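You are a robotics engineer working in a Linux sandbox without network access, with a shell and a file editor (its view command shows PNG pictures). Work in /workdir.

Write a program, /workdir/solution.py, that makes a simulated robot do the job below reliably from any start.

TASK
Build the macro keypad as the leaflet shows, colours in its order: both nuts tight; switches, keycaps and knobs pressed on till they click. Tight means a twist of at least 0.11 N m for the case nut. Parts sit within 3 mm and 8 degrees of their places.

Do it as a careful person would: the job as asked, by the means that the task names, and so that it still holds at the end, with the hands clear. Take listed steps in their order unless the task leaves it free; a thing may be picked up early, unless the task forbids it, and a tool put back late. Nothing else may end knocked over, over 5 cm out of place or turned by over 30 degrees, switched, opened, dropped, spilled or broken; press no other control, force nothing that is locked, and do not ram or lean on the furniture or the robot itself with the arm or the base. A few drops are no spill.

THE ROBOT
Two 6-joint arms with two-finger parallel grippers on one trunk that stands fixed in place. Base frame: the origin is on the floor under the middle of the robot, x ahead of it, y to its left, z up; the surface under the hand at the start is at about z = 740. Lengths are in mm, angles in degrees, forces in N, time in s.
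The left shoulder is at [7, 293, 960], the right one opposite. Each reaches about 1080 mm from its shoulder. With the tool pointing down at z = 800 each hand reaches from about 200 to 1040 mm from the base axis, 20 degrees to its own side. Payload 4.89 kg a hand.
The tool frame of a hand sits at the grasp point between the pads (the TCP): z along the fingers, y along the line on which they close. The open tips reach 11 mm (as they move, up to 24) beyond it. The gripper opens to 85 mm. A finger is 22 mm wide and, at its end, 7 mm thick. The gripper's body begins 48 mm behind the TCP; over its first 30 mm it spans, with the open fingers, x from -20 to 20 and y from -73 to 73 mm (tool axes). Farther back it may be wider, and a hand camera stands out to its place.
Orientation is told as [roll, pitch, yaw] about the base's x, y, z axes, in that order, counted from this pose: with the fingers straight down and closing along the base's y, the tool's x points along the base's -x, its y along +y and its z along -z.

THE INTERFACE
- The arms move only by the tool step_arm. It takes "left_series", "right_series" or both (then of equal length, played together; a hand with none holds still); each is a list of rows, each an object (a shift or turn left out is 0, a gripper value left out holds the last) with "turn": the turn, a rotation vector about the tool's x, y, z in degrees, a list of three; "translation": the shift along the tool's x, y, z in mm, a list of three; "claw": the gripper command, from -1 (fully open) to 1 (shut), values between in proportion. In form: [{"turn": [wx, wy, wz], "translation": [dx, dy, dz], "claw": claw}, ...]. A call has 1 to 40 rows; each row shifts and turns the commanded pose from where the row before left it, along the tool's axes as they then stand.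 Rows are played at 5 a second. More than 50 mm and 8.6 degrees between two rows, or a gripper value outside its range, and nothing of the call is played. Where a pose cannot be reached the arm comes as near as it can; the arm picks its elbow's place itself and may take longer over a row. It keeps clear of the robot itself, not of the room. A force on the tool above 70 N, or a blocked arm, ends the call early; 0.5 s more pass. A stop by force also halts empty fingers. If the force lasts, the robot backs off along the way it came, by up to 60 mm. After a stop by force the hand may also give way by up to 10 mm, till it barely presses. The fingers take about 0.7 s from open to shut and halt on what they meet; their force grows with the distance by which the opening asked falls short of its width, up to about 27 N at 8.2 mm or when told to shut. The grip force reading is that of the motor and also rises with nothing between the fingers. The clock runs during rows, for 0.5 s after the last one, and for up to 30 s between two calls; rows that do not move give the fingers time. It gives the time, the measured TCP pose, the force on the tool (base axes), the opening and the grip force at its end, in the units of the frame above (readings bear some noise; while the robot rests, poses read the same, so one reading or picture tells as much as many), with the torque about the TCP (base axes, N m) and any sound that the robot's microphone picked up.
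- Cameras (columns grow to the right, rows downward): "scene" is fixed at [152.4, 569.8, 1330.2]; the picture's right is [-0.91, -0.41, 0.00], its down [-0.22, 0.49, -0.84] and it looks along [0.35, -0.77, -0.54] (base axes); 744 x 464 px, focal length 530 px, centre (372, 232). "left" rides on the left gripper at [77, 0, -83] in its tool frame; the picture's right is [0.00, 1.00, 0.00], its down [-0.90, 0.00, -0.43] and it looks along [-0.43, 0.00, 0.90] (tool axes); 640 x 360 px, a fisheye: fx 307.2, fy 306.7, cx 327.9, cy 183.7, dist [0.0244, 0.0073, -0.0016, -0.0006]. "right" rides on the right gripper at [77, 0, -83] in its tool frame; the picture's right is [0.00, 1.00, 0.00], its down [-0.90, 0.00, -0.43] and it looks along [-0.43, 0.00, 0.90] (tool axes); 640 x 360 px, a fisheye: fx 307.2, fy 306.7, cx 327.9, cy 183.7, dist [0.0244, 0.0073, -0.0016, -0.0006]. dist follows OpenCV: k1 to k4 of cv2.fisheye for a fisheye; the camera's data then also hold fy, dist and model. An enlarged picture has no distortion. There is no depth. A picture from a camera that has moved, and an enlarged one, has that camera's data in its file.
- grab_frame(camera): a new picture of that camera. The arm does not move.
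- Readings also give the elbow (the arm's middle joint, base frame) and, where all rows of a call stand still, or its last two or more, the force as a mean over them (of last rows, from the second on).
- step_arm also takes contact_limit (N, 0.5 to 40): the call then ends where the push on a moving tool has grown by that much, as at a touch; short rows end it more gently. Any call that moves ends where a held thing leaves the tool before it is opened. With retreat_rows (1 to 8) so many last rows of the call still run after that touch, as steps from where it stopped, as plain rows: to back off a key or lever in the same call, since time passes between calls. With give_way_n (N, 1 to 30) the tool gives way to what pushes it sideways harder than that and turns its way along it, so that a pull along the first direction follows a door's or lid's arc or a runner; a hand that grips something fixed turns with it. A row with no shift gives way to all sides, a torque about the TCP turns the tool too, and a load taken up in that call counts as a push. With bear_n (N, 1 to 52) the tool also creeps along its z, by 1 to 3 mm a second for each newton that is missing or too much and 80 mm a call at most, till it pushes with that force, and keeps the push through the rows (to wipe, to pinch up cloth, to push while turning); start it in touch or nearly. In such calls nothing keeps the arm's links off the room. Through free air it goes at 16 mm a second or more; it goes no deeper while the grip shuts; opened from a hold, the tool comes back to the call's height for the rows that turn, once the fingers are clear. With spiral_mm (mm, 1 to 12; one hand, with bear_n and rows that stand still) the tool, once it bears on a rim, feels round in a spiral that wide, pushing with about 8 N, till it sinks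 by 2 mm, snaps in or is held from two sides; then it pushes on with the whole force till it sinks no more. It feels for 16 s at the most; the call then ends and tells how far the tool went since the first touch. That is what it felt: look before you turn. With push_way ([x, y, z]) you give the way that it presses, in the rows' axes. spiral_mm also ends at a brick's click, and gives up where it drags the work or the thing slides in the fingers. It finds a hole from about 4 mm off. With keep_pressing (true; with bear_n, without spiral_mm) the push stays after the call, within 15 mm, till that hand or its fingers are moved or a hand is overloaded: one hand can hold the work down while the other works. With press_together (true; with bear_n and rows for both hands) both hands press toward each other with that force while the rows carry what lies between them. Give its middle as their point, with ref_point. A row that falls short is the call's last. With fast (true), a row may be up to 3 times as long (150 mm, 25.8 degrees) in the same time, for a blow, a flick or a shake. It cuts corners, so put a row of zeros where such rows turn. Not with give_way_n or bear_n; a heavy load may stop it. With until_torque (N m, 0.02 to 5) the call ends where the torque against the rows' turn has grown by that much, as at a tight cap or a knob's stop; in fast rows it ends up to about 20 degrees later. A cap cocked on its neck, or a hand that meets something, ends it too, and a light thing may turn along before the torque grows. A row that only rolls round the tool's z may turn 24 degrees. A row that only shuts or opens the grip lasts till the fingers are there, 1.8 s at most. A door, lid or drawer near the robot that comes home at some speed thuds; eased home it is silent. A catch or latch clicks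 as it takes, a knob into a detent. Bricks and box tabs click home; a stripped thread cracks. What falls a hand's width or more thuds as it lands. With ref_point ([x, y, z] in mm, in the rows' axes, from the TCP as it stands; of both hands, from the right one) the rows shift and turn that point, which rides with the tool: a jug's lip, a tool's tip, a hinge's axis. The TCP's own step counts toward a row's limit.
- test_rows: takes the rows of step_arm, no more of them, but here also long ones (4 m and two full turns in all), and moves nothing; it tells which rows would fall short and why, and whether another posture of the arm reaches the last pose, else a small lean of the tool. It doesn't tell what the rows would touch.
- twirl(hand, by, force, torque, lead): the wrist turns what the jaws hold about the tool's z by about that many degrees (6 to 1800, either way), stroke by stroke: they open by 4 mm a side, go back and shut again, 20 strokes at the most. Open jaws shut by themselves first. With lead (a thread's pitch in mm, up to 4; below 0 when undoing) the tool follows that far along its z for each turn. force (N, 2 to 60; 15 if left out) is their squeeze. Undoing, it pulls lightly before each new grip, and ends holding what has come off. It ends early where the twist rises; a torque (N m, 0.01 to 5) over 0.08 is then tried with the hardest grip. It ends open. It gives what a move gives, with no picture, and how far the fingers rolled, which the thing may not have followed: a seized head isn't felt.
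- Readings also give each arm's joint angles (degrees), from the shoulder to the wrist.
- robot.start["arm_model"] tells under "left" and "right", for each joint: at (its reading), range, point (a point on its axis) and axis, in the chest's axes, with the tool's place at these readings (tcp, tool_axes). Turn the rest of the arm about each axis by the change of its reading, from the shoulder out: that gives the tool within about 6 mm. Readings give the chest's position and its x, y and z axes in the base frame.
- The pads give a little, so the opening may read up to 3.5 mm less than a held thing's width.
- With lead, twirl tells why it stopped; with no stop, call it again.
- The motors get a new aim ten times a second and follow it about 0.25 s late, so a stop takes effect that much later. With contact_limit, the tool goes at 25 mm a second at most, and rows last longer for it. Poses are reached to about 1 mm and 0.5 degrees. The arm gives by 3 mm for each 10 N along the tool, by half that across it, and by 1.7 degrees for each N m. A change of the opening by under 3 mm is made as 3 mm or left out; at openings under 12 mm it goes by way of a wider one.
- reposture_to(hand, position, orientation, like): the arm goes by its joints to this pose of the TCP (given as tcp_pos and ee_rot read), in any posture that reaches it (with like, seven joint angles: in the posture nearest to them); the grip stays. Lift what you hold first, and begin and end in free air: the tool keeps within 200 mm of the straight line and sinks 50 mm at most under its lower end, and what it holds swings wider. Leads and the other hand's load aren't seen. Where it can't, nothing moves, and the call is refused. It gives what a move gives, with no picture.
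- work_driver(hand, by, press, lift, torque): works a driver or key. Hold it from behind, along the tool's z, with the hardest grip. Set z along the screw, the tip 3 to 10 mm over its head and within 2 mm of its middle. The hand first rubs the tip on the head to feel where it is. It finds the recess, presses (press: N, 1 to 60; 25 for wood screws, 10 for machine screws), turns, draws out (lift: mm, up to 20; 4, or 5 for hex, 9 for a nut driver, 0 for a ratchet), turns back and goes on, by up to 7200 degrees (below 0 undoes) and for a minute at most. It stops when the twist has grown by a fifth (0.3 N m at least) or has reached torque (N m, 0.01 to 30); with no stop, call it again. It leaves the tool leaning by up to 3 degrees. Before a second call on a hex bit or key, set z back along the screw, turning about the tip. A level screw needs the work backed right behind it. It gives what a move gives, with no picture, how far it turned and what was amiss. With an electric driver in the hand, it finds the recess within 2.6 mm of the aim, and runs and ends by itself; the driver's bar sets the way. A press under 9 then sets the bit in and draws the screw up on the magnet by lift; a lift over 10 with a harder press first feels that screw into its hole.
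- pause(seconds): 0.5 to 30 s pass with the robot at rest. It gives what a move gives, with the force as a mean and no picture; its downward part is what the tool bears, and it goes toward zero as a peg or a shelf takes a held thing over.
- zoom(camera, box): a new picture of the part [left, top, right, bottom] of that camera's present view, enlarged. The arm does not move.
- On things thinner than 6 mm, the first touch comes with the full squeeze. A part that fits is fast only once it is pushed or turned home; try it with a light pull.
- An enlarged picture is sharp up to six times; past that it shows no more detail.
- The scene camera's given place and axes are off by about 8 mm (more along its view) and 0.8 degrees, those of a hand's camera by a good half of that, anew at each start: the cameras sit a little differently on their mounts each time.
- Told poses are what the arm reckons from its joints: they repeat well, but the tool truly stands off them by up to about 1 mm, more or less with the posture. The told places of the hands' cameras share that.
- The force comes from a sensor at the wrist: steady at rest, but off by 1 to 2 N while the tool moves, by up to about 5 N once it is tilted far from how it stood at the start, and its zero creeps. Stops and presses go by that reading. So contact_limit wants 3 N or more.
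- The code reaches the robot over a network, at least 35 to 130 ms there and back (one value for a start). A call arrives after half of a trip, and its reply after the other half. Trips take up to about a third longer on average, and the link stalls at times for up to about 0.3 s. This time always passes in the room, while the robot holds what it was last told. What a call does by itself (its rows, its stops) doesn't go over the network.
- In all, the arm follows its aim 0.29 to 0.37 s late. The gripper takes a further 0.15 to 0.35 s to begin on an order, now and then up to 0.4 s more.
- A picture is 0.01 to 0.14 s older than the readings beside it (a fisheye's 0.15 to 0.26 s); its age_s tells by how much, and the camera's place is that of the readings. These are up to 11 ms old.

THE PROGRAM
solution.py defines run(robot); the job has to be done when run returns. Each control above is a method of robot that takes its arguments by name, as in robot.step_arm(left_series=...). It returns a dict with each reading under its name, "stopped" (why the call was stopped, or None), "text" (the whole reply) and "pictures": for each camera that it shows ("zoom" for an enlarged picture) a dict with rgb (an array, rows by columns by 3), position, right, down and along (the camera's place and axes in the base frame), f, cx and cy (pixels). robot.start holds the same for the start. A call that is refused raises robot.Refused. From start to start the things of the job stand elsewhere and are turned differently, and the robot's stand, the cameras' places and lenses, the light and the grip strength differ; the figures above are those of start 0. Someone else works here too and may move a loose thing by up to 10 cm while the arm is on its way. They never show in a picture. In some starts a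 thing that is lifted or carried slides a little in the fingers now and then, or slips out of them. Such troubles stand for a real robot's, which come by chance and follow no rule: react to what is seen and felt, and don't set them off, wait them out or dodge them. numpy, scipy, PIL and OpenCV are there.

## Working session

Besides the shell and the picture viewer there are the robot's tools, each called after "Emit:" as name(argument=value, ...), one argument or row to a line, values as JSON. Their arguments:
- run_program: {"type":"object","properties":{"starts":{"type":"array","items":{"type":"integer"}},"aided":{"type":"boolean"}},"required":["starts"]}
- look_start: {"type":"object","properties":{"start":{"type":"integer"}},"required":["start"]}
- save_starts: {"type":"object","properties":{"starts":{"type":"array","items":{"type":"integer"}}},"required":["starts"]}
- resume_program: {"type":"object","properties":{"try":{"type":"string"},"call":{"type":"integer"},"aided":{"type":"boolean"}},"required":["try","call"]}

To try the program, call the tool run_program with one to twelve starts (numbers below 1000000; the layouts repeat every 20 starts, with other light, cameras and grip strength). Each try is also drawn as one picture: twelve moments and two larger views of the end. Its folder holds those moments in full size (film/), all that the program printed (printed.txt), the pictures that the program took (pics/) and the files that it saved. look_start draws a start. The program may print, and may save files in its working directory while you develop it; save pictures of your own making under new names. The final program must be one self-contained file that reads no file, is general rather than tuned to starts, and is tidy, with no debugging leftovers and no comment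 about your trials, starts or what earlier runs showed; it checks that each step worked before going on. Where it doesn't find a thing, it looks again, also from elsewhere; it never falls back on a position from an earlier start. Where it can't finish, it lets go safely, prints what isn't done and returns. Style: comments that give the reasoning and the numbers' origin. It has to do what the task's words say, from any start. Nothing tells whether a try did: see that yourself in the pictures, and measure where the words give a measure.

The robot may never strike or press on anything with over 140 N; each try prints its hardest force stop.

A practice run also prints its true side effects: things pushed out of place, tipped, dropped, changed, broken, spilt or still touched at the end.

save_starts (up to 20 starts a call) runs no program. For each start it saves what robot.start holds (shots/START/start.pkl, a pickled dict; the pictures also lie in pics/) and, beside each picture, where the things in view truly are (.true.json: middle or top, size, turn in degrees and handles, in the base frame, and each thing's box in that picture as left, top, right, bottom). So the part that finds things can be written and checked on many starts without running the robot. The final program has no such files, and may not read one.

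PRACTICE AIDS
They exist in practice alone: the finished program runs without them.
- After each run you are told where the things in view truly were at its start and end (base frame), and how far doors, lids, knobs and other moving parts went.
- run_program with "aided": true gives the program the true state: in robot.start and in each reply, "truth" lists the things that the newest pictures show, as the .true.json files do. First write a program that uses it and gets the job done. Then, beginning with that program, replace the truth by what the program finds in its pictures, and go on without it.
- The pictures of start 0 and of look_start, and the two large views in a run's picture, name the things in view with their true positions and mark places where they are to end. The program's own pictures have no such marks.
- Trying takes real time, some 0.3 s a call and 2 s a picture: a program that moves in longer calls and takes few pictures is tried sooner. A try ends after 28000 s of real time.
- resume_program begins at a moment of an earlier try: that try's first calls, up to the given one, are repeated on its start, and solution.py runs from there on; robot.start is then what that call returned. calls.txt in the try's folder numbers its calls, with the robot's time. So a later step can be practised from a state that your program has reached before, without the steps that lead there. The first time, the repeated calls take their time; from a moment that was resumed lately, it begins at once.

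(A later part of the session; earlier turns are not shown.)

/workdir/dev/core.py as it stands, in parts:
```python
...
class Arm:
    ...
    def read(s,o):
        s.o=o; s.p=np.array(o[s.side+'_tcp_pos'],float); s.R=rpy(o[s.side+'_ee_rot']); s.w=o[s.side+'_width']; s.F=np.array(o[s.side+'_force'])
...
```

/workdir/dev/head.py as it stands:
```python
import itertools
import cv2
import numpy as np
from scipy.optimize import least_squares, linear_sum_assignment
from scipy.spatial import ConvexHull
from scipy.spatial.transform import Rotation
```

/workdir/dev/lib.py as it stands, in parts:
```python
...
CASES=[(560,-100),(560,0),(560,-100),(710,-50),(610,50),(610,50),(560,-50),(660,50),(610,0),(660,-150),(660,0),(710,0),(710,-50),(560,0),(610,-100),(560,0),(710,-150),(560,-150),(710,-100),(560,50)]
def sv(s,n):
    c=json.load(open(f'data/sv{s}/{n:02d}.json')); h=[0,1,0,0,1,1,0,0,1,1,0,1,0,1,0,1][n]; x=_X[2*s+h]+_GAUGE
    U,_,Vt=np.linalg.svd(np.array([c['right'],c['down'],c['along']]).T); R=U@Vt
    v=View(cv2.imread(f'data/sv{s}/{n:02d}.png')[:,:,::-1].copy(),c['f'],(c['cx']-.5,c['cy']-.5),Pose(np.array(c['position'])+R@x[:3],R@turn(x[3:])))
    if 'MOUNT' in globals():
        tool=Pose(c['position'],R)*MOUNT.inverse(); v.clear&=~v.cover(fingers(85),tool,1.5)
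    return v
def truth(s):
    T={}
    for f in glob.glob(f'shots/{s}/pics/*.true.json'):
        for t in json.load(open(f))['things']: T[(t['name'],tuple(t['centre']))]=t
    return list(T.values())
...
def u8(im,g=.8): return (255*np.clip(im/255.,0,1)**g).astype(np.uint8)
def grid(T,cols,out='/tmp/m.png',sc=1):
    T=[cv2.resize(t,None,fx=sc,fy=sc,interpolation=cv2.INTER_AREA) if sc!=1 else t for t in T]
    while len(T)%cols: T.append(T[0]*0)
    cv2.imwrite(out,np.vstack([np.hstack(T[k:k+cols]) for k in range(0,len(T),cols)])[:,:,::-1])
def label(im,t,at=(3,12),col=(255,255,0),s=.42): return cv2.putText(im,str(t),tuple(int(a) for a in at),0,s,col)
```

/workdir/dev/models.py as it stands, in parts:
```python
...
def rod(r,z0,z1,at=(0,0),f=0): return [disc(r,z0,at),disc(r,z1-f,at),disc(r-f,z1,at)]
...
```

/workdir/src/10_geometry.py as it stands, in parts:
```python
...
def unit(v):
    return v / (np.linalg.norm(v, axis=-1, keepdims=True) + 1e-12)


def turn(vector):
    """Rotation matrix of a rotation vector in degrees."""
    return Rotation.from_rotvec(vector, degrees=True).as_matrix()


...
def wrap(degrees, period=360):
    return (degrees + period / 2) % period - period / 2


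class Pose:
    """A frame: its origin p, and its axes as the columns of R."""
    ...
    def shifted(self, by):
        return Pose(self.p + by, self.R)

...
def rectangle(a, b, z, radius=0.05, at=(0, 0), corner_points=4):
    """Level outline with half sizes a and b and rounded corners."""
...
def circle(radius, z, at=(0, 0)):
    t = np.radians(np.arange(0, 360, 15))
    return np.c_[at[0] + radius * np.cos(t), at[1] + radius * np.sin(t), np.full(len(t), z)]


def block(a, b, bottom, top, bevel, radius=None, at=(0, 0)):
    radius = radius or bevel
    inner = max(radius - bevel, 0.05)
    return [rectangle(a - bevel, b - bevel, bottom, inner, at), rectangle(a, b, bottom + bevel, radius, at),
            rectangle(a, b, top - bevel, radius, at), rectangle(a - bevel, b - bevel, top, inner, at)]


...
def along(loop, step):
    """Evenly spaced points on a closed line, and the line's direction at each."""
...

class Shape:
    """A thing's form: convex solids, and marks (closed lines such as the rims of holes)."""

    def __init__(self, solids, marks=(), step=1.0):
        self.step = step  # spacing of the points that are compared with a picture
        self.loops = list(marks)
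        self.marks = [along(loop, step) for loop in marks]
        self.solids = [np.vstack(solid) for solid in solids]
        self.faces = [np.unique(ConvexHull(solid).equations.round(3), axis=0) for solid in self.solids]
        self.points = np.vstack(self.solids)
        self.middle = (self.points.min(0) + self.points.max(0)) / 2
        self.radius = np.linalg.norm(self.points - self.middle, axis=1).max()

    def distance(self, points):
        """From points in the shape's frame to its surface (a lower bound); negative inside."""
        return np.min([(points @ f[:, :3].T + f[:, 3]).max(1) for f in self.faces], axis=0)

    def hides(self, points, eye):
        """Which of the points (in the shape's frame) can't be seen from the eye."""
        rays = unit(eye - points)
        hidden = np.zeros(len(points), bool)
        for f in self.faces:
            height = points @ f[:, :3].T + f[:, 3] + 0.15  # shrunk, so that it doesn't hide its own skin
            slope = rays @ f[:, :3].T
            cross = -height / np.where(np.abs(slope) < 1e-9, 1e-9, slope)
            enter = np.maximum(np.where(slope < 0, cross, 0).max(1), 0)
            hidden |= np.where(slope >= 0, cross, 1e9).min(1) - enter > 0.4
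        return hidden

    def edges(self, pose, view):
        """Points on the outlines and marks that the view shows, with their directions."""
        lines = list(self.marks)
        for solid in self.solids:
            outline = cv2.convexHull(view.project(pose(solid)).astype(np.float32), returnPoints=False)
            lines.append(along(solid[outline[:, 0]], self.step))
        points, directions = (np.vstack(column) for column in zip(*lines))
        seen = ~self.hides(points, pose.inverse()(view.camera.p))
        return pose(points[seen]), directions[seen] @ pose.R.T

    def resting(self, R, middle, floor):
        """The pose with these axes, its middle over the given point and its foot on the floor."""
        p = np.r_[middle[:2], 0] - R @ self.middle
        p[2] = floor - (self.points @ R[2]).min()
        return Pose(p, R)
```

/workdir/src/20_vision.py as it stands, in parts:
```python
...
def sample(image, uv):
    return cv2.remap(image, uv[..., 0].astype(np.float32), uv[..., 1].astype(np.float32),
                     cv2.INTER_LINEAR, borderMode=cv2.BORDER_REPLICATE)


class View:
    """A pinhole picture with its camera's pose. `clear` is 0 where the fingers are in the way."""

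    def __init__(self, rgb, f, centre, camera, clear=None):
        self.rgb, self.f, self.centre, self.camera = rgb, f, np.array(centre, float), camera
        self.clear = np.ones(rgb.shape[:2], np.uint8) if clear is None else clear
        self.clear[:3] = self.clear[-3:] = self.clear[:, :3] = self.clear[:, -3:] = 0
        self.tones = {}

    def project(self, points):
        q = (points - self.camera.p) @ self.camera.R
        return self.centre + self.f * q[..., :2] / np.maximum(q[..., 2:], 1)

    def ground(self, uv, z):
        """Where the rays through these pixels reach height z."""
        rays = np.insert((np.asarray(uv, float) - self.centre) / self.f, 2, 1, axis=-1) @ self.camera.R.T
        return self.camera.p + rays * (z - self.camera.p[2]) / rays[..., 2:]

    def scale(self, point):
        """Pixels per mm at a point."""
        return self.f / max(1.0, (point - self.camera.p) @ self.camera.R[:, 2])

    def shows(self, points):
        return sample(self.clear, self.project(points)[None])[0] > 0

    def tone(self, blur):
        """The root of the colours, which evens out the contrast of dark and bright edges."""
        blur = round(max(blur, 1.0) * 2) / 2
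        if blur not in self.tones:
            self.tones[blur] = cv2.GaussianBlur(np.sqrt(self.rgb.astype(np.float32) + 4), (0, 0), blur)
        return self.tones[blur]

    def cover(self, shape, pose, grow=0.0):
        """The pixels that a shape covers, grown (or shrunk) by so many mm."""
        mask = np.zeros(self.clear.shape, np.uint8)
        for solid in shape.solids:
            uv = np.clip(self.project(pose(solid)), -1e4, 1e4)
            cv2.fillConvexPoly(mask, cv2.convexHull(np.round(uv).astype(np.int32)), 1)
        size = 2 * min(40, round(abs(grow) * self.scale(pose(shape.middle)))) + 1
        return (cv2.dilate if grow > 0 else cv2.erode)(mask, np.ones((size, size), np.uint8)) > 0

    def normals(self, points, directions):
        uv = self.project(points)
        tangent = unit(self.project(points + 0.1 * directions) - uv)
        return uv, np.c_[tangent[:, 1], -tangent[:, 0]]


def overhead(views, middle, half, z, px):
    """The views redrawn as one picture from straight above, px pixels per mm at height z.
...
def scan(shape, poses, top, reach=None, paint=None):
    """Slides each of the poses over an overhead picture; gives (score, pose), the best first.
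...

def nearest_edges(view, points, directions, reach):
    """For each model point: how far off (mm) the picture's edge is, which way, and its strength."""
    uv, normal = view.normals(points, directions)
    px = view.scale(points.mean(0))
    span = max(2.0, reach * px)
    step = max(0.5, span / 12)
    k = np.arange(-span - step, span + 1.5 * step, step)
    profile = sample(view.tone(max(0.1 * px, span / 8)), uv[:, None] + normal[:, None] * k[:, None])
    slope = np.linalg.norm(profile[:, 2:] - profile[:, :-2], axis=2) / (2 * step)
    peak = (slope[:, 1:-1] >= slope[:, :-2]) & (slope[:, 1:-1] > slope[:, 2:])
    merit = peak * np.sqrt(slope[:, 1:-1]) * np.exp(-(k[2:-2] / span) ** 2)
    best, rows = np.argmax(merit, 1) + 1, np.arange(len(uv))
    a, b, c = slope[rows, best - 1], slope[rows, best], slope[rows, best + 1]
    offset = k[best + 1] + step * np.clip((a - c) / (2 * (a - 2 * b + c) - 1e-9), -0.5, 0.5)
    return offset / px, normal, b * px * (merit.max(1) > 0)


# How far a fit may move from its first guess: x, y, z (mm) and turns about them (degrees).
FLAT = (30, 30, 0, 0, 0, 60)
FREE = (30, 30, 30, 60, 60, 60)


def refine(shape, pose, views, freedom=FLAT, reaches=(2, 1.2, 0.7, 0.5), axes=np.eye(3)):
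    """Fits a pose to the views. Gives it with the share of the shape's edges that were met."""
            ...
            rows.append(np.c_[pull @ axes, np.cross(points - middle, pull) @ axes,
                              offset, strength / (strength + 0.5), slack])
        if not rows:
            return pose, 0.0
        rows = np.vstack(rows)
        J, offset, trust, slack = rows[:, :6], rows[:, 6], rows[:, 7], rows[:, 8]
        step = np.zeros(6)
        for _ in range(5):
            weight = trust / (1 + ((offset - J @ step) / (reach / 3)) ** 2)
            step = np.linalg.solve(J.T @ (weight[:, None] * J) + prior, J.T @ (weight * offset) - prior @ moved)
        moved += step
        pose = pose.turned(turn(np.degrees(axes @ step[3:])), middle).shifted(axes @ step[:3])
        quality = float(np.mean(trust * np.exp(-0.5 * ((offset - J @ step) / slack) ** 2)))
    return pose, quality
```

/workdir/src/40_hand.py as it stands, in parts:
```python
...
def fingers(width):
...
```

```bash
cd /workdir; cat > src/30_things.py <<'E'
# ---------------------------------------------------------------------------------------------
# The things of the job. Sizes were measured in enlarged pictures. Each frame has its origin
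# under the middle of the thing, z up and y along its length, as it stands in the keypad.
# ---------------------------------------------------------------------------------------------

TABLE_Z = 740.2
MAT_Z = 748.2

# Places in the case's frame. The studs stand off the middle line, so board and plate are keyed.
STUDS = [(8, 108), (8, -108)]
SHAFTS = [(0, -46), (0, -77)]
KEYS = [(0, 80 - 19.05 * k) for k in range(6)]  # the usual key pitch, from the end without knobs
POCKETS = {"weight": (0, 45), "battery": (0, -45)}
POCKET_Z, BOARD_Z, PLATE_Z, PLATE_TOP, STUD_TOP = 5.2, 15.4, 17.0, 25.0, 33.2

# Hues after white balance. The leaflet shows the caps in this order, from the end without knobs.
CAP_HUES = {"red": 3, "orange": 26, "yellow": 51, "green": 129, "blue": 221, "white": None}


class Kind(Shape):
    """A shape with what else is known of such things.

    period: the turn about z after which it is the same again (0 if it is round).
    tilts: the tilts at which it can lie still on a flat floor.
    """

    def __init__(self, name, solids, marks=(), step=1.0, period=360, tilts=(0,), hue=None):
        super().__init__(solids, marks, step)
        self.name, self.period, self.tilts, self.hue = name, period, tilts, hue


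CASE = Kind("case", [block(31.3, 129.3, 0, 20.3, 1.8, 5)] + [rod(2.1, 20, STUD_TOP, at) for at in STUDS],
            [rectangle(22.6, 120.6, 20.3)], step=2, hue=222)
BOARD = Kind("board", [block(22, 120, 0, 1.6, 0.1, 1.5)]
             + [rod(r, 1.6, top, at, 0.6) for at in SHAFTS for r, top in ((6, 8.6), (3, 20.6))],
             [circle(3.3, 1.6, at) for at in STUDS], step=1.5, hue=136)
PLATE = Kind("plate", [block(22, 120, 0, 8, 0.5, 1.5)],
             [circle(3.3, 8, at) for at in STUDS] + [circle(7.1, 8, at) for at in SHAFTS]
             + [rectangle(7.05, 7.05, 8, at=at) for at in KEYS], step=1.5)
WEIGHT = Kind("weight", [block(15, 28, 0, 10, 0.6)], step=1.5, period=180, hue=44)
BATTERY = Kind("battery", [block(16, 23, 0, 10, 0.8)], step=1.5, hue=165)
NUT = Kind("nut", [rod(6.8, 0, 6), [circle(8.5, 5.8), circle(8.9, 6.5), circle(8.9, 15.2), circle(8.2, 16)]],
           [circle(3.35, 16), circle(3.35, 0)], period=0, tilts=(0, 90, 180))
SWITCH = Kind("switch", [[rectangle(5.9, 5.9, 0)] + [rectangle(6.9, 6.9, z, 1, corner_points=2) for z in (1, 8)],
                         block(7.8, 7.8, 8, 9, 0.2, 0.8), block(7, 7, 8.4, 14, 0.6, 1.4), rod(2, 14, 18)],
              [rectangle(3.5, 3.5, 14)], step=0.8, period=90, tilts=(0, 80, 100))
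CAP = Kind("cap", [[rectangle(9, 9, 0, 1.4), rectangle(9, 9, 6, 1.6), rectangle(7, 7, 12, 1.7)]],
           period=90, tilts=(0, 90, 108, 180))
KNOB = Kind("knob", [[circle(9.7, 0), circle(9.85, 14.2), circle(7.5, 16.4), circle(4.5, 18.2), circle(1, 19)]],
            period=0, tilts=(0, 90))
MAT = Kind("mat", [block(144, 329, 0, 8, 0.5, 8)], step=6, period=180)
# The leaflet leans back by 30 degrees from its foot, which lies on the frame's y axis.
LEAFLET = Kind("leaflet", [[rectangle(150, 210, 0, at=(150, 0)), rectangle(2, 210, 260, at=(152, 0))]], step=4)
SMALL = (NUT, SWITCH, CAP, KNOB)


class Thing:
    def __init__(self, kind, pose, colour=None):
        self.kind, self.pose, self.colour = kind, pose, colour
        self.placed = False  # whether it is part of the keypad

    @property
    def middle(self):
        return self.pose(self.kind.middle)

    def __str__(self):
        return f"{self.colour} cap" if self.colour else self.kind.name


E
cat > src/50_bench.py <<'E'
def hsv(rgb):
    return np.moveaxis(cv2.cvtColor(np.float32(rgb), cv2.COLOR_RGB2HSV), -1, 0)


def paint_of(kind, rgb):
    """How well each pixel's colour suits a kind, from -1 to 1."""
    if kind.hue is None:
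        return None
    hue, saturation, value = hsv(rgb)
    match = np.exp(-(wrap(hue - kind.hue) / 20) ** 2) * np.clip(saturation / 0.1 - 1, 0, 1)
    if kind is WEIGHT:  # polished brass may glare white
        match = np.maximum(match, 0.5 * (value > 240))
    return 2 * match - 1


def find_large(kind, views, middle, floor, half=(350, 500), yaws=None):
    """The best fit of a large, level thing that stands near a given height."""
    long = kind.radius > 100
    z = floor + (kind.solids[0][:, 2].max() if kind is not LEAFLET else 0)
    top = overhead(views, middle, half, z, 0.4 if long else 0.7)
    if yaws is None:
        yaws = np.arange(0, 180, 2 if long else 6)
    poses = [Pose([*middle[:2], floor], turn(Z * yaw)) for yaw in yaws]
    best = scan(kind, poses, top, paint=paint_of(kind, top.rgb))[0][1]
    freedom = FREE if kind in (BOARD, PLATE, WEIGHT, BATTERY) else FLAT
    return max((refine(kind, best * Pose(R=turn(Z * yaw)), views, freedom, (6, 4, 3, 2, 1.5, 1))
                for yaw in ((0, 180) if kind in (CASE, BOARD, PLATE) else (0,))), key=lambda fit: fit[1])
E
cat > /tmp/t.py <<'E'
exec(open('/workdir/dev/lib.py').read())
NM={'brass weight':WEIGHT,'battery pack':BATTERY,'circuit board':BOARD,'switch plate':PLATE}
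for s in range(20):
    V=[sv(s,n) for n in range(2,10)]
    for h in (0,1):
        Vs=[V[i] for i in ((0,1,4,5),(2,3,6,7))[h]]
        px=np.vstack([v.rgb[::8,::8].reshape(-1,3) for v in Vs]).astype(float)+2
        g=np.median(px/px.mean(1,keepdims=True),0)
        for v in Vs: v.rgb=np.float32(v.rgb/g)
    TT={NM[t['name']]:t for t in truth(s) if t['name'] in NM}; c=np.array(CASES[s],float); out=[];t0=time.time()
    for k,fl in ((CASE,MAT_Z),(BOARD,MAT_Z+10),(PLATE,MAT_Z),(BATTERY,MAT_Z),(WEIGHT,MAT_Z),(MAT,TABLE_Z)):
        p,q=find_large(k,V,c,fl,yaws=np.arange(-6,7,1.) if k is MAT else None)
        if k in TT: t=TT[k]; e=f"{np.linalg.norm((p(k.middle)-t['centre'])[:2]):.0f}/{p(k.middle)[2]-t['centre'][2]:.0f} y{wrap(p.yaw-t['yaw']-90,360 if k.radius>100 else 180):.0f} t{p.tilt:.0f}/{t['tilt']}"
        else: e=f'{(p.p[:2]-c).round()} {p.yaw:.0f}'
        out.append(f'{k.name[:4]} {q:.2f} {e}')
        if q>.4 and k is not MAT:
            for v in V: v.clear&=~v.cover(k,p,1.5)
    print(s,' | '.join(out),round(time.time()-t0))
E
time python3 /tmp/t.py
```

```text
0 case 0.20 [5. 2.] -179 | boar 0.64 0/-1 y-0 t2/0 | plat 0.57 1/-1 y-0 t4/0 | batt 0.74 1/-0 y0 t2/0 | weig 0.41 371/2 y90 t22/0 | mat 0.54 [53.  2.] 0 7
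1 case 0.24 [-10.   2.] 180 | boar 0.51 0/0 y-0 t1/0 | plat 0.47 1/1 y-0 t5/0 | batt 0.70 5/-10 y2 t15/0 | weig 0.37 515/3 y-74 t12/0 | mat 0.50 [52.  3.] -0 7
2 case 0.35 [-1.  3.] 0 | boar 0.64 0/-1 y-0 t1/0 | plat 0.57 1/-0 y0 t8/0 | batt 0.67 3/-5 y-0 t10/0 | weig 0.71 1/-0 y0 t1/0 | mat 0.53 [54.  2.] 0 7
3 case 0.26 [6. 3.] 0 | boar 0.62 1/-0 y0 t3/0 | plat 0.47 2/-0 y0 t4/0 | batt 0.62 3/-6 y0 t4/0 | weig 0.44 302/4 y-86 t15/0 | mat 0.66 [53.  5.] 0 7
4 case 0.21 [4. 2.] 180 | boar 0.46 1/6 y0 t10/11 | plat 0.28 131/-1 y2 t14/0 | batt 0.68 2/-5 y-0 t2/0 | weig 0.38 437/18 y13 t42/0 | mat 0.47 [52.  2.] 0 7
5 case 0.46 [-1.  2.] -0 | boar 0.62 1/-2 y-0 t1/2 | plat 0.65 1/1 y0 t5/0 | batt 0.61 6/-12 y1 t9/15 | weig 0.68 5/-12 y-1 t35/0 | mat 0.55 [54.  3.] -0 7
6 case 0.40 [-1.  2.] -0 | boar 0.39 3/-4 y180 t8/0 | plat 0.45 1/0 y-0 t3/0 | batt 0.47 217/-0 y-29 t9/0 | weig 0.40 253/3 y-65 t10/0 | mat 0.46 [53.  4.] 0 7
7 case 0.50 [-2.  4.] -0 | boar 0.70 1/-0 y-0 t2/2 | plat 0.67 1/-0 y-0 t6/0 | batt 0.74 1/0 y0 t2/0 | weig 0.45 258/1 y-20 t9/0 | mat 0.49 [53.  3.] 0 7
8 case 0.17 [3. 2.] 0 | boar 0.57 1/-2 y-0 t1/0 | plat 0.28 117/1 y2 t15/0 | batt 0.66 1/-4 y0 t1/0 | weig 0.60 1/-1 y0 t5/0 | mat 0.51 [53.  2.] 0 7
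9 case 0.27 [5. 2.] 0 | boar 0.60 2/-2 y0 t2/0 | plat 0.57 1/-1 y0 t7/0 | batt 0.69 2/-4 y2 t6/0 | weig 0.61 1/-1 y1 t2/0 | mat 0.59 [52.  3.] 0 7
10 case 0.44 [-3.  3.] -0 | boar 0.60 2/0 y0 t3/3 | plat 0.61 1/-0 y-0 t1/0 | batt 0.69 2/-1 y-1 t1/0 | weig 0.73 2/1 y-0 t37/0 | mat 0.53 [52.  3.] 0 7
11 case 0.29 [5. 1.] 0 | boar 0.70 2/-2 y-0 t9/8 | plat 0.57 2/-0 y0 t5/0 | batt 0.70 1/1 y-1 t4/0 | weig 0.32 578/27 y68 t24/0 | mat 0.59 [52.  1.] 0 7
12 case 0.43 [0. 4.] 0 | boar 0.61 1/-2 y0 t3/3 | plat 0.59 2/-1 y0 t4/0 | batt 0.72 2/1 y-0 t4/0 | weig 0.47 3/-8 y-0 t39/0 | mat 0.69 [55.  2.] 0 7
13 case 0.22 [0. 2.] 1 | boar 0.63 1/-3 y0 t1/1 | plat 0.58 1/-1 y0 t6/0 | batt 0.54 3/-10 y-1 t18/23 | weig 0.69 1/-6 y-0 t36/0 | mat 0.46 [53.  2.] 0 7
14 case 0.48 [-1.  1.] -0 | boar 0.63 1/-0 y-0 t2/1 | plat 0.59 0/1 y-0 t5/0 | batt 0.64 5/-10 y-0 t8/0 | weig 0.60 1/-7 y0 t18/0 | mat 0.58 [54.  3.] -0 7
15 case 0.28 [-10.   2.] -0 | boar 0.59 1/-1 y-0 t1/0 | plat 0.62 1/-0 y-0 t2/0 | batt 0.70 3/-7 y-0 t6/0 | weig 0.33 603/10 y-38 t17/0 | mat 0.50 [53.  3.] 0 7
16 case 0.39 [0. 3.] 0 | boar 0.64 1/-1 y0 t4/0 | plat 0.44 3/1 y0 t27/0 | batt 0.40 [ 85. 477.] 156 | weig 0.52 665/-13 y-4 t14/0 | mat 0.59 [54.  3.] 0 7
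17 case 0.40 [-1.  3.] 0 | boar 0.57 1/-2 y0 t11/7 | plat 0.61 2/-1 y0 t2/0 | batt 0.73 2/-1 y-0 t3/0 | weig 0.30 [ 145. -379.] 149 | mat 0.49 [54.  3.] 0 7
18 case 0.47 [-3.  2.] -0 | boar 0.61 1/-3 y1 t0/0 | plat 0.54 0/-2 y-0 t7/0 | batt 0.70 3/2 y-2 t22/0 | weig 0.34 578/22 y-90 t22/0 | mat 0.54 [53.  1.] -0 7
19 case 0.34 [-2.  1.] -0 | boar 0.50 0/0 y-0 t1/0 | plat 0.55 0/1 y-0 t5/0 | batt 0.64 1/-8 y3 t27/0 | weig 0.36 358/18 y60 t22/0 | mat 0.50 [53.  3.] 0 7
real	2m23.811s
user	2m23.574s
sys	0m2.157s
```

```bash
cd /workdir; cat >> dev/lib.py <<'E'
def svs(s):
    V=[sv(s,n) for n in range(2,10)]
    for h in (0,1):
        Vs=[V[i] for i in ((0,1,4,5),(2,3,6,7))[h]]
        px=np.vstack([v.rgb[::8,::8].reshape(-1,3) for v in Vs]).astype(float)+2
        g=np.median(px/px.mean(1,keepdims=True),0)
        for v in Vs: v.rgb=np.float32(v.rgb/g)
    return V
E
cat > /tmp/t.py <<'E'
exec(open('/workdir/dev/lib.py').read())
T=[]
for s in (0,1,4,6,8,11,15,17,18,19):
    top=overhead(svs(s),np.array(CASES[s])+[110,100],(170,280),757,1); T.append(label(u8(top.rgb),s))
grid(T,5)
E
python3 /tmp/t.py
```

```text
(no output)
```

View /tmp/m.png

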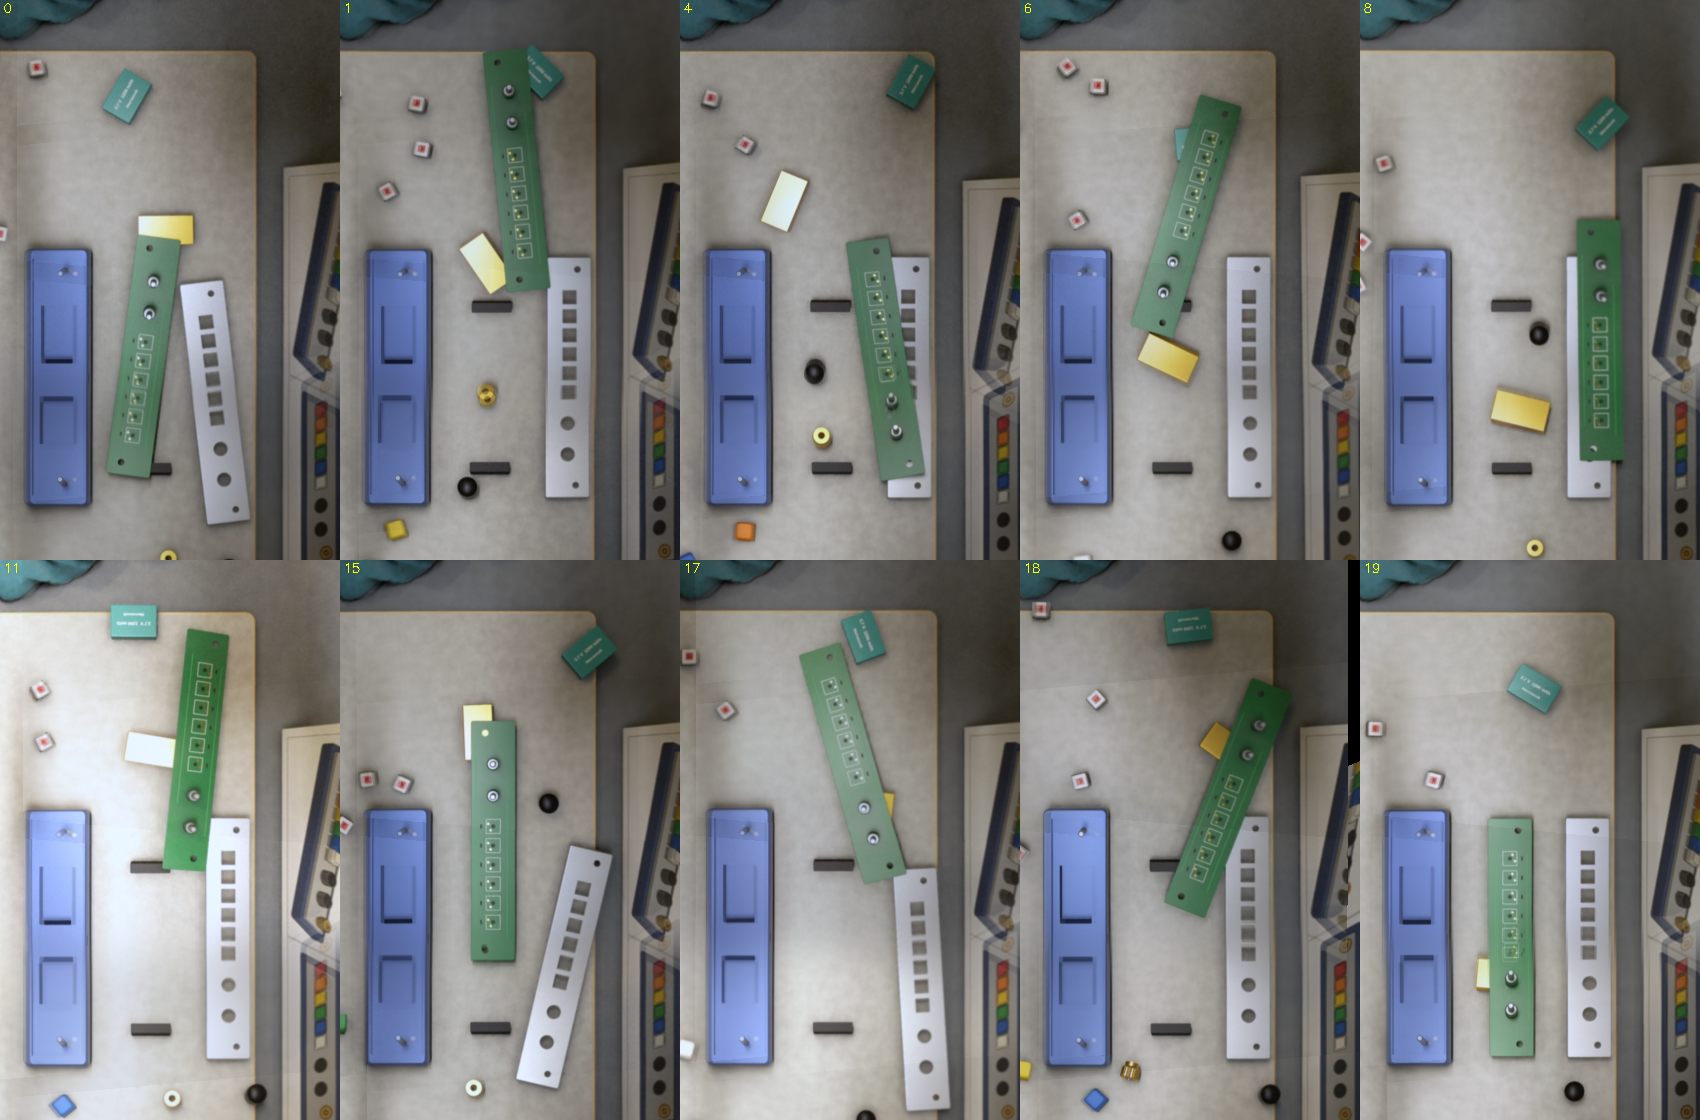

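```bash
cd /workdir; python3 - <<'E'
s=open('src/10_geometry.py').read()
i=s.index('class Shape:')
s=s[:i]+'''class Shape:
    """A thing's form: convex solids, and marks (closed lines such as the rims of holes).

    The solids give the outlines. They also block fingers and sight, unless `walls` are given
    for that, as for a hollow thing.
    """

    def __init__(self, solids, marks=(), step=1.0, walls=None):
        self.step = step  # spacing of the points that are compared with a picture
        self.marks = list(marks)
        self.mark_points = [along(loop, step) for loop in marks]
        self.solids = [np.vstack(solid) for solid in solids]
        self.walls = [np.vstack(wall) for wall in walls or solids]
        self.faces = [np.unique(ConvexHull(wall).equations.round(3), axis=0) for wall in self.walls]
        self.points = np.vstack(self.solids)
        self.middle = (self.points.min(0) + self.points.max(0)) / 2
        self.radius = np.linalg.norm(self.points - self.middle, axis=1).max()

    def distance(self, points):
        """From points in the shape's frame to its surface (a lower bound); negative inside."""
        return np.min([(points @ f[:, :3].T + f[:, 3]).max(1) for f in self.faces], axis=0)

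    def hides(self, points, eye, grow=-0.15):
        """Which points can't be seen from the eye. Shrunk a little, it doesn't hide its own skin."""
        rays = unit(eye - points)
        hidden = np.zeros(len(points), bool)
        for wall, f in zip(self.walls, self.faces):
            middle = wall.mean(0)
            near = (np.linalg.norm(np.cross(middle - points, rays), axis=1)
                    < np.linalg.norm(wall - middle, axis=1).max() + 2) & ~hidden
            height = points[near] @ f[:, :3].T + f[:, 3] - grow
            slope = rays[near] @ f[:, :3].T
            cross = -height / np.where(np.abs(slope) < 1e-9, 1e-9, slope)
            enter = np.maximum(np.where(slope < 0, cross, 0).max(1), 0)
            hidden[near] = np.where(slope >= 0, cross, 1e9).min(1) - enter > 0.4
        return hidden

    def edges(self, pose, view):
        """Points on the outlines and marks that the shape turns to the view, and their directions."""
        lines = list(self.mark_points)
        for solid in self.solids:
            outline = cv2.convexHull(view.project(pose(solid)).astype(np.float32), returnPoints=False)
            lines.append(along(solid[outline[:, 0]], self.step))
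        points, directions = (np.vstack(column) for column in zip(*lines))
        seen = ~self.hides(points, pose.inverse()(view.camera.p))
        return pose(points[seen]), directions[seen] @ pose.R.T

    def resting(self, R, middle, floor):
        """The pose with these axes, its middle over the given point and its foot on the floor."""
        p = np.r_[middle[:2], 0] - R @ self.middle
        p[2] = floor - (self.points @ R[2]).min()
        return Pose(p, R)


'''
open('src/10_geometry.py','w').write(s)
s=open('src/20_vision.py').read()
i=s.index('class View:'); j=s.index('def nearest_edges')
s=s[:i]+'''class View:
    """A pinhole picture with its camera's pose, and the (shape, pose) pairs that block its sight."""

    def __init__(self, rgb, f, centre, camera, blockers=()):
        self.rgb, self.f, self.centre, self.camera = rgb, f, np.array(centre, float), camera
        self.blockers = list(blockers)
        self.tones = {}

    def project(self, points):
        q = (points - self.camera.p) @ self.camera.R
        return self.centre + self.f * q[..., :2] / np.maximum(q[..., 2:], 1)

    def ground(self, uv, z):
        """Where the rays through these pixels reach height z."""
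        rays = np.insert((np.asarray(uv, float) - self.centre) / self.f, 2, 1, axis=-1) @ self.camera.R.T
        return self.camera.p + rays * (z - self.camera.p[2]) / rays[..., 2:]

    def scale(self, point):
        """Pixels per mm at a point."""
        return self.f / max(1.0, (point - self.camera.p) @ self.camera.R[:, 2])

    def shows(self, points):
        uv = self.project(points)
        seen = ((uv > 3) & (uv < np.array(self.rgb.shape[1::-1]) - 4)).all(1)
        for shape, pose in self.blockers:
            inverse = pose.inverse()
            seen[seen] = ~shape.hides(inverse(points[seen]), inverse(self.camera.p), 0.4)
        return seen

    def tone(self, blur):
        """The root of the colours, which evens out the contrast of dark and bright edges."""
        blur = round(max(blur, 1.0) * 2) / 2
        if blur not in self.tones:
            self.tones[blur] = cv2.GaussianBlur(np.sqrt(self.rgb.astype(np.float32) + 4), (0, 0), blur)
        return self.tones[blur]

    def cover(self, shape, pose, grow=0.0):
        """The pixels that a shape covers, grown (or shrunk) by so many mm."""
        mask = np.zeros(self.rgb.shape[:2], np.uint8)
        for solid in shape.solids:
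            uv = np.clip(self.project(pose(solid)), -1e4, 1e4)
            cv2.fillConvexPoly(mask, cv2.convexHull(np.round(uv).astype(np.int32)), 1)
        size = 2 * min(40, round(abs(grow) * self.scale(pose(shape.middle)))) + 1
        return (cv2.dilate if grow > 0 else cv2.erode)(mask, np.ones((size, size), np.uint8)) > 0

    def normals(self, points, directions):
        uv = self.project(points)
        tangent = unit(self.project(points + 0.1 * directions) - uv)
        return uv, np.c_[tangent[:, 1], -tangent[:, 0]]


class Overhead(View):
    """Views redrawn as one picture with x to the right and y up, px pixels per mm at height z.

    A single view keeps its camera's place, so that upright sides still show as they did.
    `grain` holds each pixel's edge as strength * (cos, sin) of twice its direction.
    """

    def __init__(self, views, middle, half, z, px):
        width, height = np.round(2 * px * np.broadcast_to(half, 2)).astype(int)
        eye = views[0].camera.p if len(views) == 1 else np.r_[middle[:2], 2e4]
        centre = np.array([width, height]) / 2 + px * (eye[:2] - middle[:2]) * [1, -1]
        super().__init__(None, px * (eye[2] - z), centre, Pose(eye, np.diag([1, -1, -1])))
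        self.z, self.px = z, px
        points = self.ground(np.stack(np.meshgrid(np.arange(width), np.arange(height)), -1), z)
        total, weights = np.zeros((height, width, 5)), np.zeros((height, width))
        for view in views:
            uv = view.project(points)
            clear = np.pad(np.ones(np.array(view.rgb.shape[:2]) - 8, np.uint8), 4)
            for shape, pose in view.blockers:
                clear[view.cover(shape, pose, 1.5)] = 0
            tone = sample(view.tone(0.6 * view.scale(np.r_[middle[:2], z]) / px), uv)
            dy, dx = np.gradient(tone, axis=(0, 1))
            grain = np.stack([(dx * dx - dy * dy).sum(2), (2 * dx * dy).sum(2)], -1)
            grain /= np.linalg.norm(grain, axis=2, keepdims=True) + 0.03  # well above the noise
            weight = sample(clear, uv) * unit(view.camera.p - points)[..., 2] ** 30  # the steepest look wins
            total += weight[..., None] * np.concatenate([tone ** 2 - 4, grain], -1)
            weights += weight
        total = (total / (weights[..., None] + 1e-30)).astype(np.float32)
        self.rgb, self.grain, self.clear = total[..., :3], total[..., 3:], weights > 0

    def match(self, shape, pose, reach, paint=None):
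        """How well the shape fits at each shift up to `reach` mm (one figure, or x and y).

        `paint` is a picture of how well each pixel's colour suits the shape, from 0 to 1.
        """
        uv, normal = self.normals(*shape.edges(pose, self))
        corner = np.floor(uv.min(0)).astype(int) - 4
        size = np.ceil(uv.max(0)).astype(int) + 5 - corner
        column, row = (np.round(uv).astype(int) - corner).T
        layers = self.grain if paint is None else np.dstack([self.grain, np.float32(paint)])
        pattern = np.zeros((size[1], size[0], layers.shape[2]), np.float32)
        np.add.at(pattern, (row, column, 0), (normal[:, 0] ** 2 - normal[:, 1] ** 2) / len(uv))
        np.add.at(pattern, (row, column, 1), 2 * normal[:, 0] * normal[:, 1] / len(uv))
        if paint is not None:  # the colour should be inside the outline, and not around it
            inside = cv2.fillConvexPoly(np.zeros(pattern.shape[:2]), cv2.convexHull(np.c_[column, row]), 1)
            around = cv2.dilate(inside, np.ones((7, 7))) - inside
            pattern[..., 2] = 0.5 * (inside / inside.sum() - around / around.sum())
        margin = np.round(np.broadcast_to(reach, 2) * self.px).astype(int)
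        window = cv2.warpAffine(layers, np.c_[np.eye(2), margin - corner], tuple(int(n) for n in size + 2 * margin))
        return cv2.matchTemplate(window, pattern, cv2.TM_CCORR)


def scan(shape, poses, tops, reach, paint=None):
    """Slides each of the poses over overhead pictures; gives (score, pose), the best first."""
    results = []
    for pose in poses:
        scores = np.mean([top.match(shape, pose, reach, paint) for top in tops], axis=0)
        _, score, _, where = cv2.minMaxLoc(scores)
        shift = (where - np.array(scores.shape[::-1]) // 2) * [1, -1] / tops[0].px
        results.append((score, pose.shifted(np.r_[shift, 0])))
    return sorted(results, key=lambda result: -result[0])


'''+s[j:]
s=s.replace('''# How far a fit may move from its first guess: x, y, z (mm) and turns about them (degrees).
FLAT = (30, 30, 0, 0, 0, 60)
FREE = (30, 30, 30, 60, 60, 60)
''','''# How far a first guess may be off: x, y, z (mm) and turns about them (degrees).
FLAT = (10, 10, 0, 0, 0, 20)
FREE = (10, 10, 10, 20, 20, 20)
''')
s=s.replace('''            weight = trust / (1 + ((offset - J @ step) / (reach / 3)) ** 2)
''','''            # Neighbouring points err alike, so together they count as no more than 20.
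            weight = trust / (1 + ((offset - J @ step) / (reach / 3)) ** 2) / slack ** 2 * min(1, 20 / len(rows))
''')
open('src/20_vision.py','w').write(s)
s=open('src/30_things.py').read()
s=s.replace('''step=1.0, period=360, tilts=(0,), hue=None):
        super().__init__(solids, marks, step)''','''step=1.0, walls=None, period=360, tilts=(0,), hue=None):
        super().__init__(solids, marks, step, walls)''')
i=s.index('CASE = Kind'); j=s.index('PLATE = Kind')
s=s[:i]+'''STUD_RODS = [[circle(3, BOARD_Z, at), circle(3, 25, at), circle(2.1, STUD_TOP, at)] for at in STUDS]
CASE = Kind("case", [block(31.3, 129.3, 0, 20.3, 1.8, 5)] + STUD_RODS,
            [rectangle(22.6, 120.6, 20.3), rectangle(15.5, 28.5, BOARD_Z, at=POCKETS["weight"]),
             rectangle(16.5, 23.5, BOARD_Z, at=POCKETS["battery"])], step=2, hue=222,
            walls=[block(31.3, 129.3, 0, BOARD_Z, 1.8, 5)] + STUD_RODS
            + [block(4.35, 129.3, 0, 20.3, 1.8, at=(x, 0)) for x in (-26.95, 26.95)]
            + [block(31.3, 4.35, 0, 20.3, 1.8, at=(0, y)) for y in (-124.95, 124.95)])
BOARD = Kind("board", [block(22, 120, 0, 1.6, 0.1, 1.5)]
             + [rod(r, 1.6, top, at, 0.6) for at in SHAFTS for r, top in ((6, 8.6), (3, 20.6))],
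             [circle(3.3, 1.6, at) for at in STUDS] + [rectangle(7, 7, 1.6, at=at) for at in KEYS],
             step=1.5, hue=136)
'''+s[j:]
open('src/30_things.py','w').write(s)
s=open('dev/lib.py').read()
s=s.replace("v.clear&=~v.cover(fingers(85),tool,1.5)","v.blockers=[(fingers(85),tool)]")
open('dev/lib.py','w').write(s)
E
cat > src/50_bench.py <<'E'
def hsv(rgb):
    return np.moveaxis(cv2.cvtColor(np.float32(rgb), cv2.COLOR_RGB2HSV), -1, 0)


def paint_of(kind, rgb):
    """How well each pixel's colour suits a kind, from 0 to 1."""
    if kind.hue is None:
        return None
    hue, saturation, value = hsv(rgb)
    match = np.exp(-(wrap(hue - kind.hue) / 20) ** 2) * np.clip(saturation / 0.1 - 1, 0, 1)
    return np.maximum(match, value > 235) if kind is WEIGHT else match  # polished brass may glare white


def find_large(kind, views, middle, floor, reach, yaws=None, freedom=FLAT):
    """The best fit of a large, level thing that stands at about a given height."""
    long = kind.radius > 100
    z = floor + (kind.solids[0][:, 2].max() if kind is not LEAFLET else 0)
    top = Overhead(views, middle, np.add(reach, min(kind.radius, 130)), z, 0.4 if long else 0.7)
    if yaws is None:
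        yaws = np.arange(0, 180, 2.5 if long else 6)
    poses = [Pose([*middle[:2], floor], turn(Z * yaw)) for yaw in yaws]
    rough = scan(kind, poses, [top], reach, paint_of(kind, top.rgb))[0][1]
    # Seen from straight above a thing has no sides, so the true views have the last word.
    views = [view for view in views if view.shows(kind.edges(rough, view)[0]).mean() > 0.15]
    tops = [Overhead([view], rough.p, kind.radius + 15, z, 0.7) for view in views]
    fits = [(rough, 0.0)]
    for end in (0, 180) if long and kind.period == 360 and len(yaws) > 30 else (0,):
        poses = [rough * Pose(R=turn(Z * (end + yaw * 120 / kind.radius))) for yaw in (-1, 0, 1)]
        if tops:
            fits.append(refine(kind, scan(kind, poses, tops, 12)[0][1], views, freedom, (3, 2, 1.5, 1)))
    return max(fits, key=lambda fit: fit[1])
E
cat > /tmp/t.py <<'E'
exec(open('/workdir/dev/lib.py').read())
NM={'brass weight':WEIGHT,'battery pack':BATTERY,'circuit board':BOARD,'switch plate':PLATE}
for s in map(int,sys.argv[1:]):
    V=svs(s)
    TT={NM[t['name']]:t for t in truth(s) if t['name'] in NM}; c=np.array(CASES[s],float); out=[];t0=time.time()
    for k,fl in ((CASE,MAT_Z),(BOARD,MAT_Z+10),(PLATE,MAT_Z),(BATTERY,MAT_Z),(WEIGHT,MAT_Z),(MAT,TABLE_Z),(LEAFLET,TABLE_Z)):
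        if k is LEAFLET: p,q=find_large(k,V,c+[215,0],fl,(60,100),yaws=np.arange(-6,7,1.))
        elif k is MAT: p,q=find_large(k,V,c+[50,0],fl,(120,250),yaws=np.arange(-6,7,1.))
        else: p,q=find_large(k,V,c,fl,(300,450),freedom=(10,10,5,3,5,20) if k is BOARD else FLAT)
        if k in TT: t=TT[k]; e=f"{np.linalg.norm((p(k.middle)-t['centre'])[:2]):.0f}/{p(k.middle)[2]-t['centre'][2]:.0f} y{wrap(p.yaw-t['yaw']-90,360 if k.radius>100 else 180):.0f}"+(f" t{p.tilt:.0f}/{t['tilt']}" if k is BOARD else '')
        else: e=f'{(p.p[:2]-c).round()} {p.yaw:.0f}'
        out.append(f'{k.name[:4]} {q:.2f} {e}')
        if q>.4 and k not in (MAT,LEAFLET):
            for v in V: v.blockers.append((k,p))
    print(s,' | '.join(out),round(time.time()-t0))
E
export OMP_NUM_THREADS=1 OPENBLAS_NUM_THREADS=1; (python3 /tmp/t.py 0 1 2 3 4 5 6 7 8 9 > /tmp/a.txt 2>&1 & python3 /tmp/t.py 10 11 12 13 14 15 16 17 18 19 > /tmp/b.txt 2>&1; wait); cat /tmp/a.txt /tmp/b.txt
```

```text
0 case 0.45 [-2.  3.] -0 | boar 0.60 0/0 y-0 t1/0 | plat 0.50 1/0 y-0 | batt 0.73 1/0 y0 | weig 0.44 347/0 y89 | mat 0.54 [53.  4.] 0 | leaf 0.66 [228.   4.] -0 9
1 case 0.37 [-2.  3.] -0 | boar 0.56 1/-1 y-0 t2/0 | plat 0.43 1/0 y-0 | batt 0.56 0/0 y1 | weig 0.36 352/0 y-33 | mat 0.50 [52.  3.] -0 | leaf 0.48 [227.   4.] -0 9
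2 case 0.49 [-2.  3.] 0 | boar 0.61 1/-0 y-0 t1/0 | plat 0.50 1/0 y0 | batt 0.64 1/0 y0 | weig 0.68 1/0 y0 | mat 0.52 [54.  4.] 0 | leaf 0.74 [228.   3.] 0 9
3 case 0.45 [-1.  4.] 0 | boar 0.59 1/-0 y-0 t1/0 | plat 0.47 2/0 y-0 | batt 0.54 2/0 y-0 | weig 0.48 272/0 y-86 | mat 0.64 [53.  3.] 0 | leaf 0.76 [227.   4.] 0 9
4 case 0.34 [-2.  3.] 0 | boar 0.45 1/1 y0 t2/11 | plat 0.28 128/0 y-180 | batt 0.64 1/0 y-0 | weig 0.52 0/0 y-0 | mat 0.48 [52.  4.] 0 | leaf 0.42 [229. -11.] 0 8
5 case 0.45 [-1.  4.] -0 | boar 0.65 1/-0 y0 t1/2 | plat 0.57 1/0 y0 | batt 0.38 4/3 y0 | weig 0.60 1/0 y-1 | mat 0.54 [54.  3.] -0 | leaf 0.84 [225.   9.] -1 7
6 case 0.40 [-1.  4.] 0 | boar 0.55 1/-1 y0 t1/0 | plat 0.46 1/0 y-0 | batt 0.41 439/0 y85 | weig 0.54 1/0 y-0 | mat 0.45 [53.  4.] 0 | leaf 0.47 [228.  -5.] 1 8
7 case 0.51 [-2.  4.] -0 | boar 0.66 1/1 y-0 t1/2 | plat 0.61 1/0 y-0 | batt 0.74 1/0 y0 | weig 0.55 228/0 y-19 | mat 0.49 [53.  3.] 0 | leaf 0.77 [228.   4.] -0 7
8 case 0.39 [-2.  3.] 0 | boar 0.53 0/0 y-0 t1/0 | plat 0.38 117/0 y0 | batt 0.55 2/0 y1 | weig 0.56 1/0 y1 | mat 0.53 [52.  5.] 0 | leaf 0.63 [228.   4.] 0 7
9 case 0.53 [-3.  4.] 0 | boar 0.58 2/-1 y0 t1/0 | plat 0.42 1/0 y-0 | batt 0.66 2/0 y1 | weig 0.60 1/0 y1 | mat 0.58 [52.  3.] 0 | leaf 0.69 [199.   2.] 0 7
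10 case 0.45 [-3.  3.] -0 | boar 0.50 2/1 y-0 t3/3 | plat 0.60 1/0 y-1 | batt 0.68 2/0 y-1 | weig 0.53 2/0 y-0 | mat 0.58 [52.  3.] 0 | leaf 0.68 [227.   3.] 0 8
11 case 0.47 [-2.  2.] -0 | boar 0.58 1/0 y-0 t8/8 | plat 0.49 1/0 y0 | batt 0.66 1/0 y-0 | weig 0.43 388/0 y-80 | mat 0.59 [52.  1.] 0 | leaf 0.80 [227.   3.] -0 9
12 case 0.41 [-0.  4.] 0 | boar 0.61 1/-0 y0 t2/3 | plat 0.52 2/0 y0 | batt 0.70 2/0 y0 | weig 0.61 3/0 y-0 | mat 0.69 [55.  5.] 0 | leaf 0.75 [232.  19.] -0 9
13 case 0.24 [-1.  3.] -0 | boar 0.58 1/-2 y0 t1/1 | plat 0.45 1/0 y-0 | batt 0.23 4/2 y3 | weig 0.45 1/0 y-0 | mat 0.45 [53.  2.] 0 | leaf 0.75 [225.   4.] 1 8
14 case 0.50 [-1.  3.] -0 | boar 0.57 1/-1 y-0 t1/1 | plat 0.44 125/0 y180 | batt 0.56 1/0 y0 | weig 0.61 2/0 y0 | mat 0.58 [54.  3.] -0 | leaf 0.83 [229.   3.] -0 8
15 case 0.38 [-2.  3.] -0 | boar 0.61 1/-1 y-0 t0/0 | plat 0.62 1/0 y-0 | batt 0.63 1/0 y0 | weig 0.54 409/0 y-2 | mat 0.50 [53.  3.] 0 | leaf 0.67 [227.   4.] -0 8
16 case 0.41 [-1.  3.] 0 | boar 0.60 0/0 y0 t2/0 | plat 0.57 1/0 y0 | batt 0.42 [ 217. -365.] 102 | weig 0.27 571/0 y56 | mat 0.51 [55.  3.] -0 | leaf 0.80 [229.  17.] 0 7
17 case 0.38 [-0.  3.] -0 | boar 0.54 2/0 y0 t4/7 | plat 0.53 2/0 y0 | batt 0.70 2/0 y0 | weig 0.47 [ 261. -160.] 0 | mat 0.55 [54.  5.] 0 | leaf 0.75 [230.   3.] -0 7
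18 case 0.45 [-3.  2.] -0 | boar 0.60 1/-2 y1 t0/0 | plat 0.39 1/0 y-0 | batt 0.60 2/0 y1 | weig 0.48 370/0 y-55 | mat 0.54 [53.  1.] -0 | leaf 0.79 [227.   1.] 0 7
19 case 0.33 [-2.  3.] -0 | boar 0.51 1/-1 y0 t2/0 | plat 0.47 1/0 y-0 | batt 0.64 2/0 y-0 | weig 0.42 251/0 y-85 | mat 0.56 [52.  3.] -0 | leaf 0.47 [227.   3.] 0 7
```

```bash
cd /workdir; cat > /tmp/t.py <<'E'
exec(open('/workdir/dev/lib.py').read())
NM={'brass weight':WEIGHT,'battery pack':BATTERY,'circuit board':BOARD,'switch plate':PLATE}
T=[]
for s in map(int,sys.argv[1:]):
    V=svs(s); c=np.array(CASES[s],float)
    K=[(CASE,Pose([c[0]-1.5,c[1]+3,MAT_Z]))]+[(NM[t['name']],Pose([*t['centre'][:2],t['foot_top_z'][0]],turn(Z*(t['yaw']+90)))) for t in truth(s) if t['name'] in NM]
    for v in V: v.blockers+=K
    top=Overhead(V,c,(300,450),756,1)
    g=top.grain; st=np.linalg.norm(g,axis=2)
    yy,xx=np.mgrid[-16:17,-16:17]; r=np.hypot(xx,yy)+1e-9; w=np.exp(-((r-9)/3.5)**2); w/=w.sum()
    ring=cv2.filter2D(g[...,0],-1,w*(xx*xx-yy*yy)/r**2)+cv2.filter2D(g[...,1],-1,w*2*xx*yy/r**2)
    cor=cv2.GaussianBlur(st,(0,0),7)-np.linalg.norm(cv2.GaussianBlur(g,(0,0),7),axis=2)
    T+=[u8(top.rgb),np.dstack([np.clip(ring*400,0,255).astype(np.uint8)]*3),np.dstack([np.clip(cor*400,0,255).astype(np.uint8)]*3)]
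grid(T,3,sc=.8)
E
python3 /tmp/t.py 13 11
```

```text
(no output)
```

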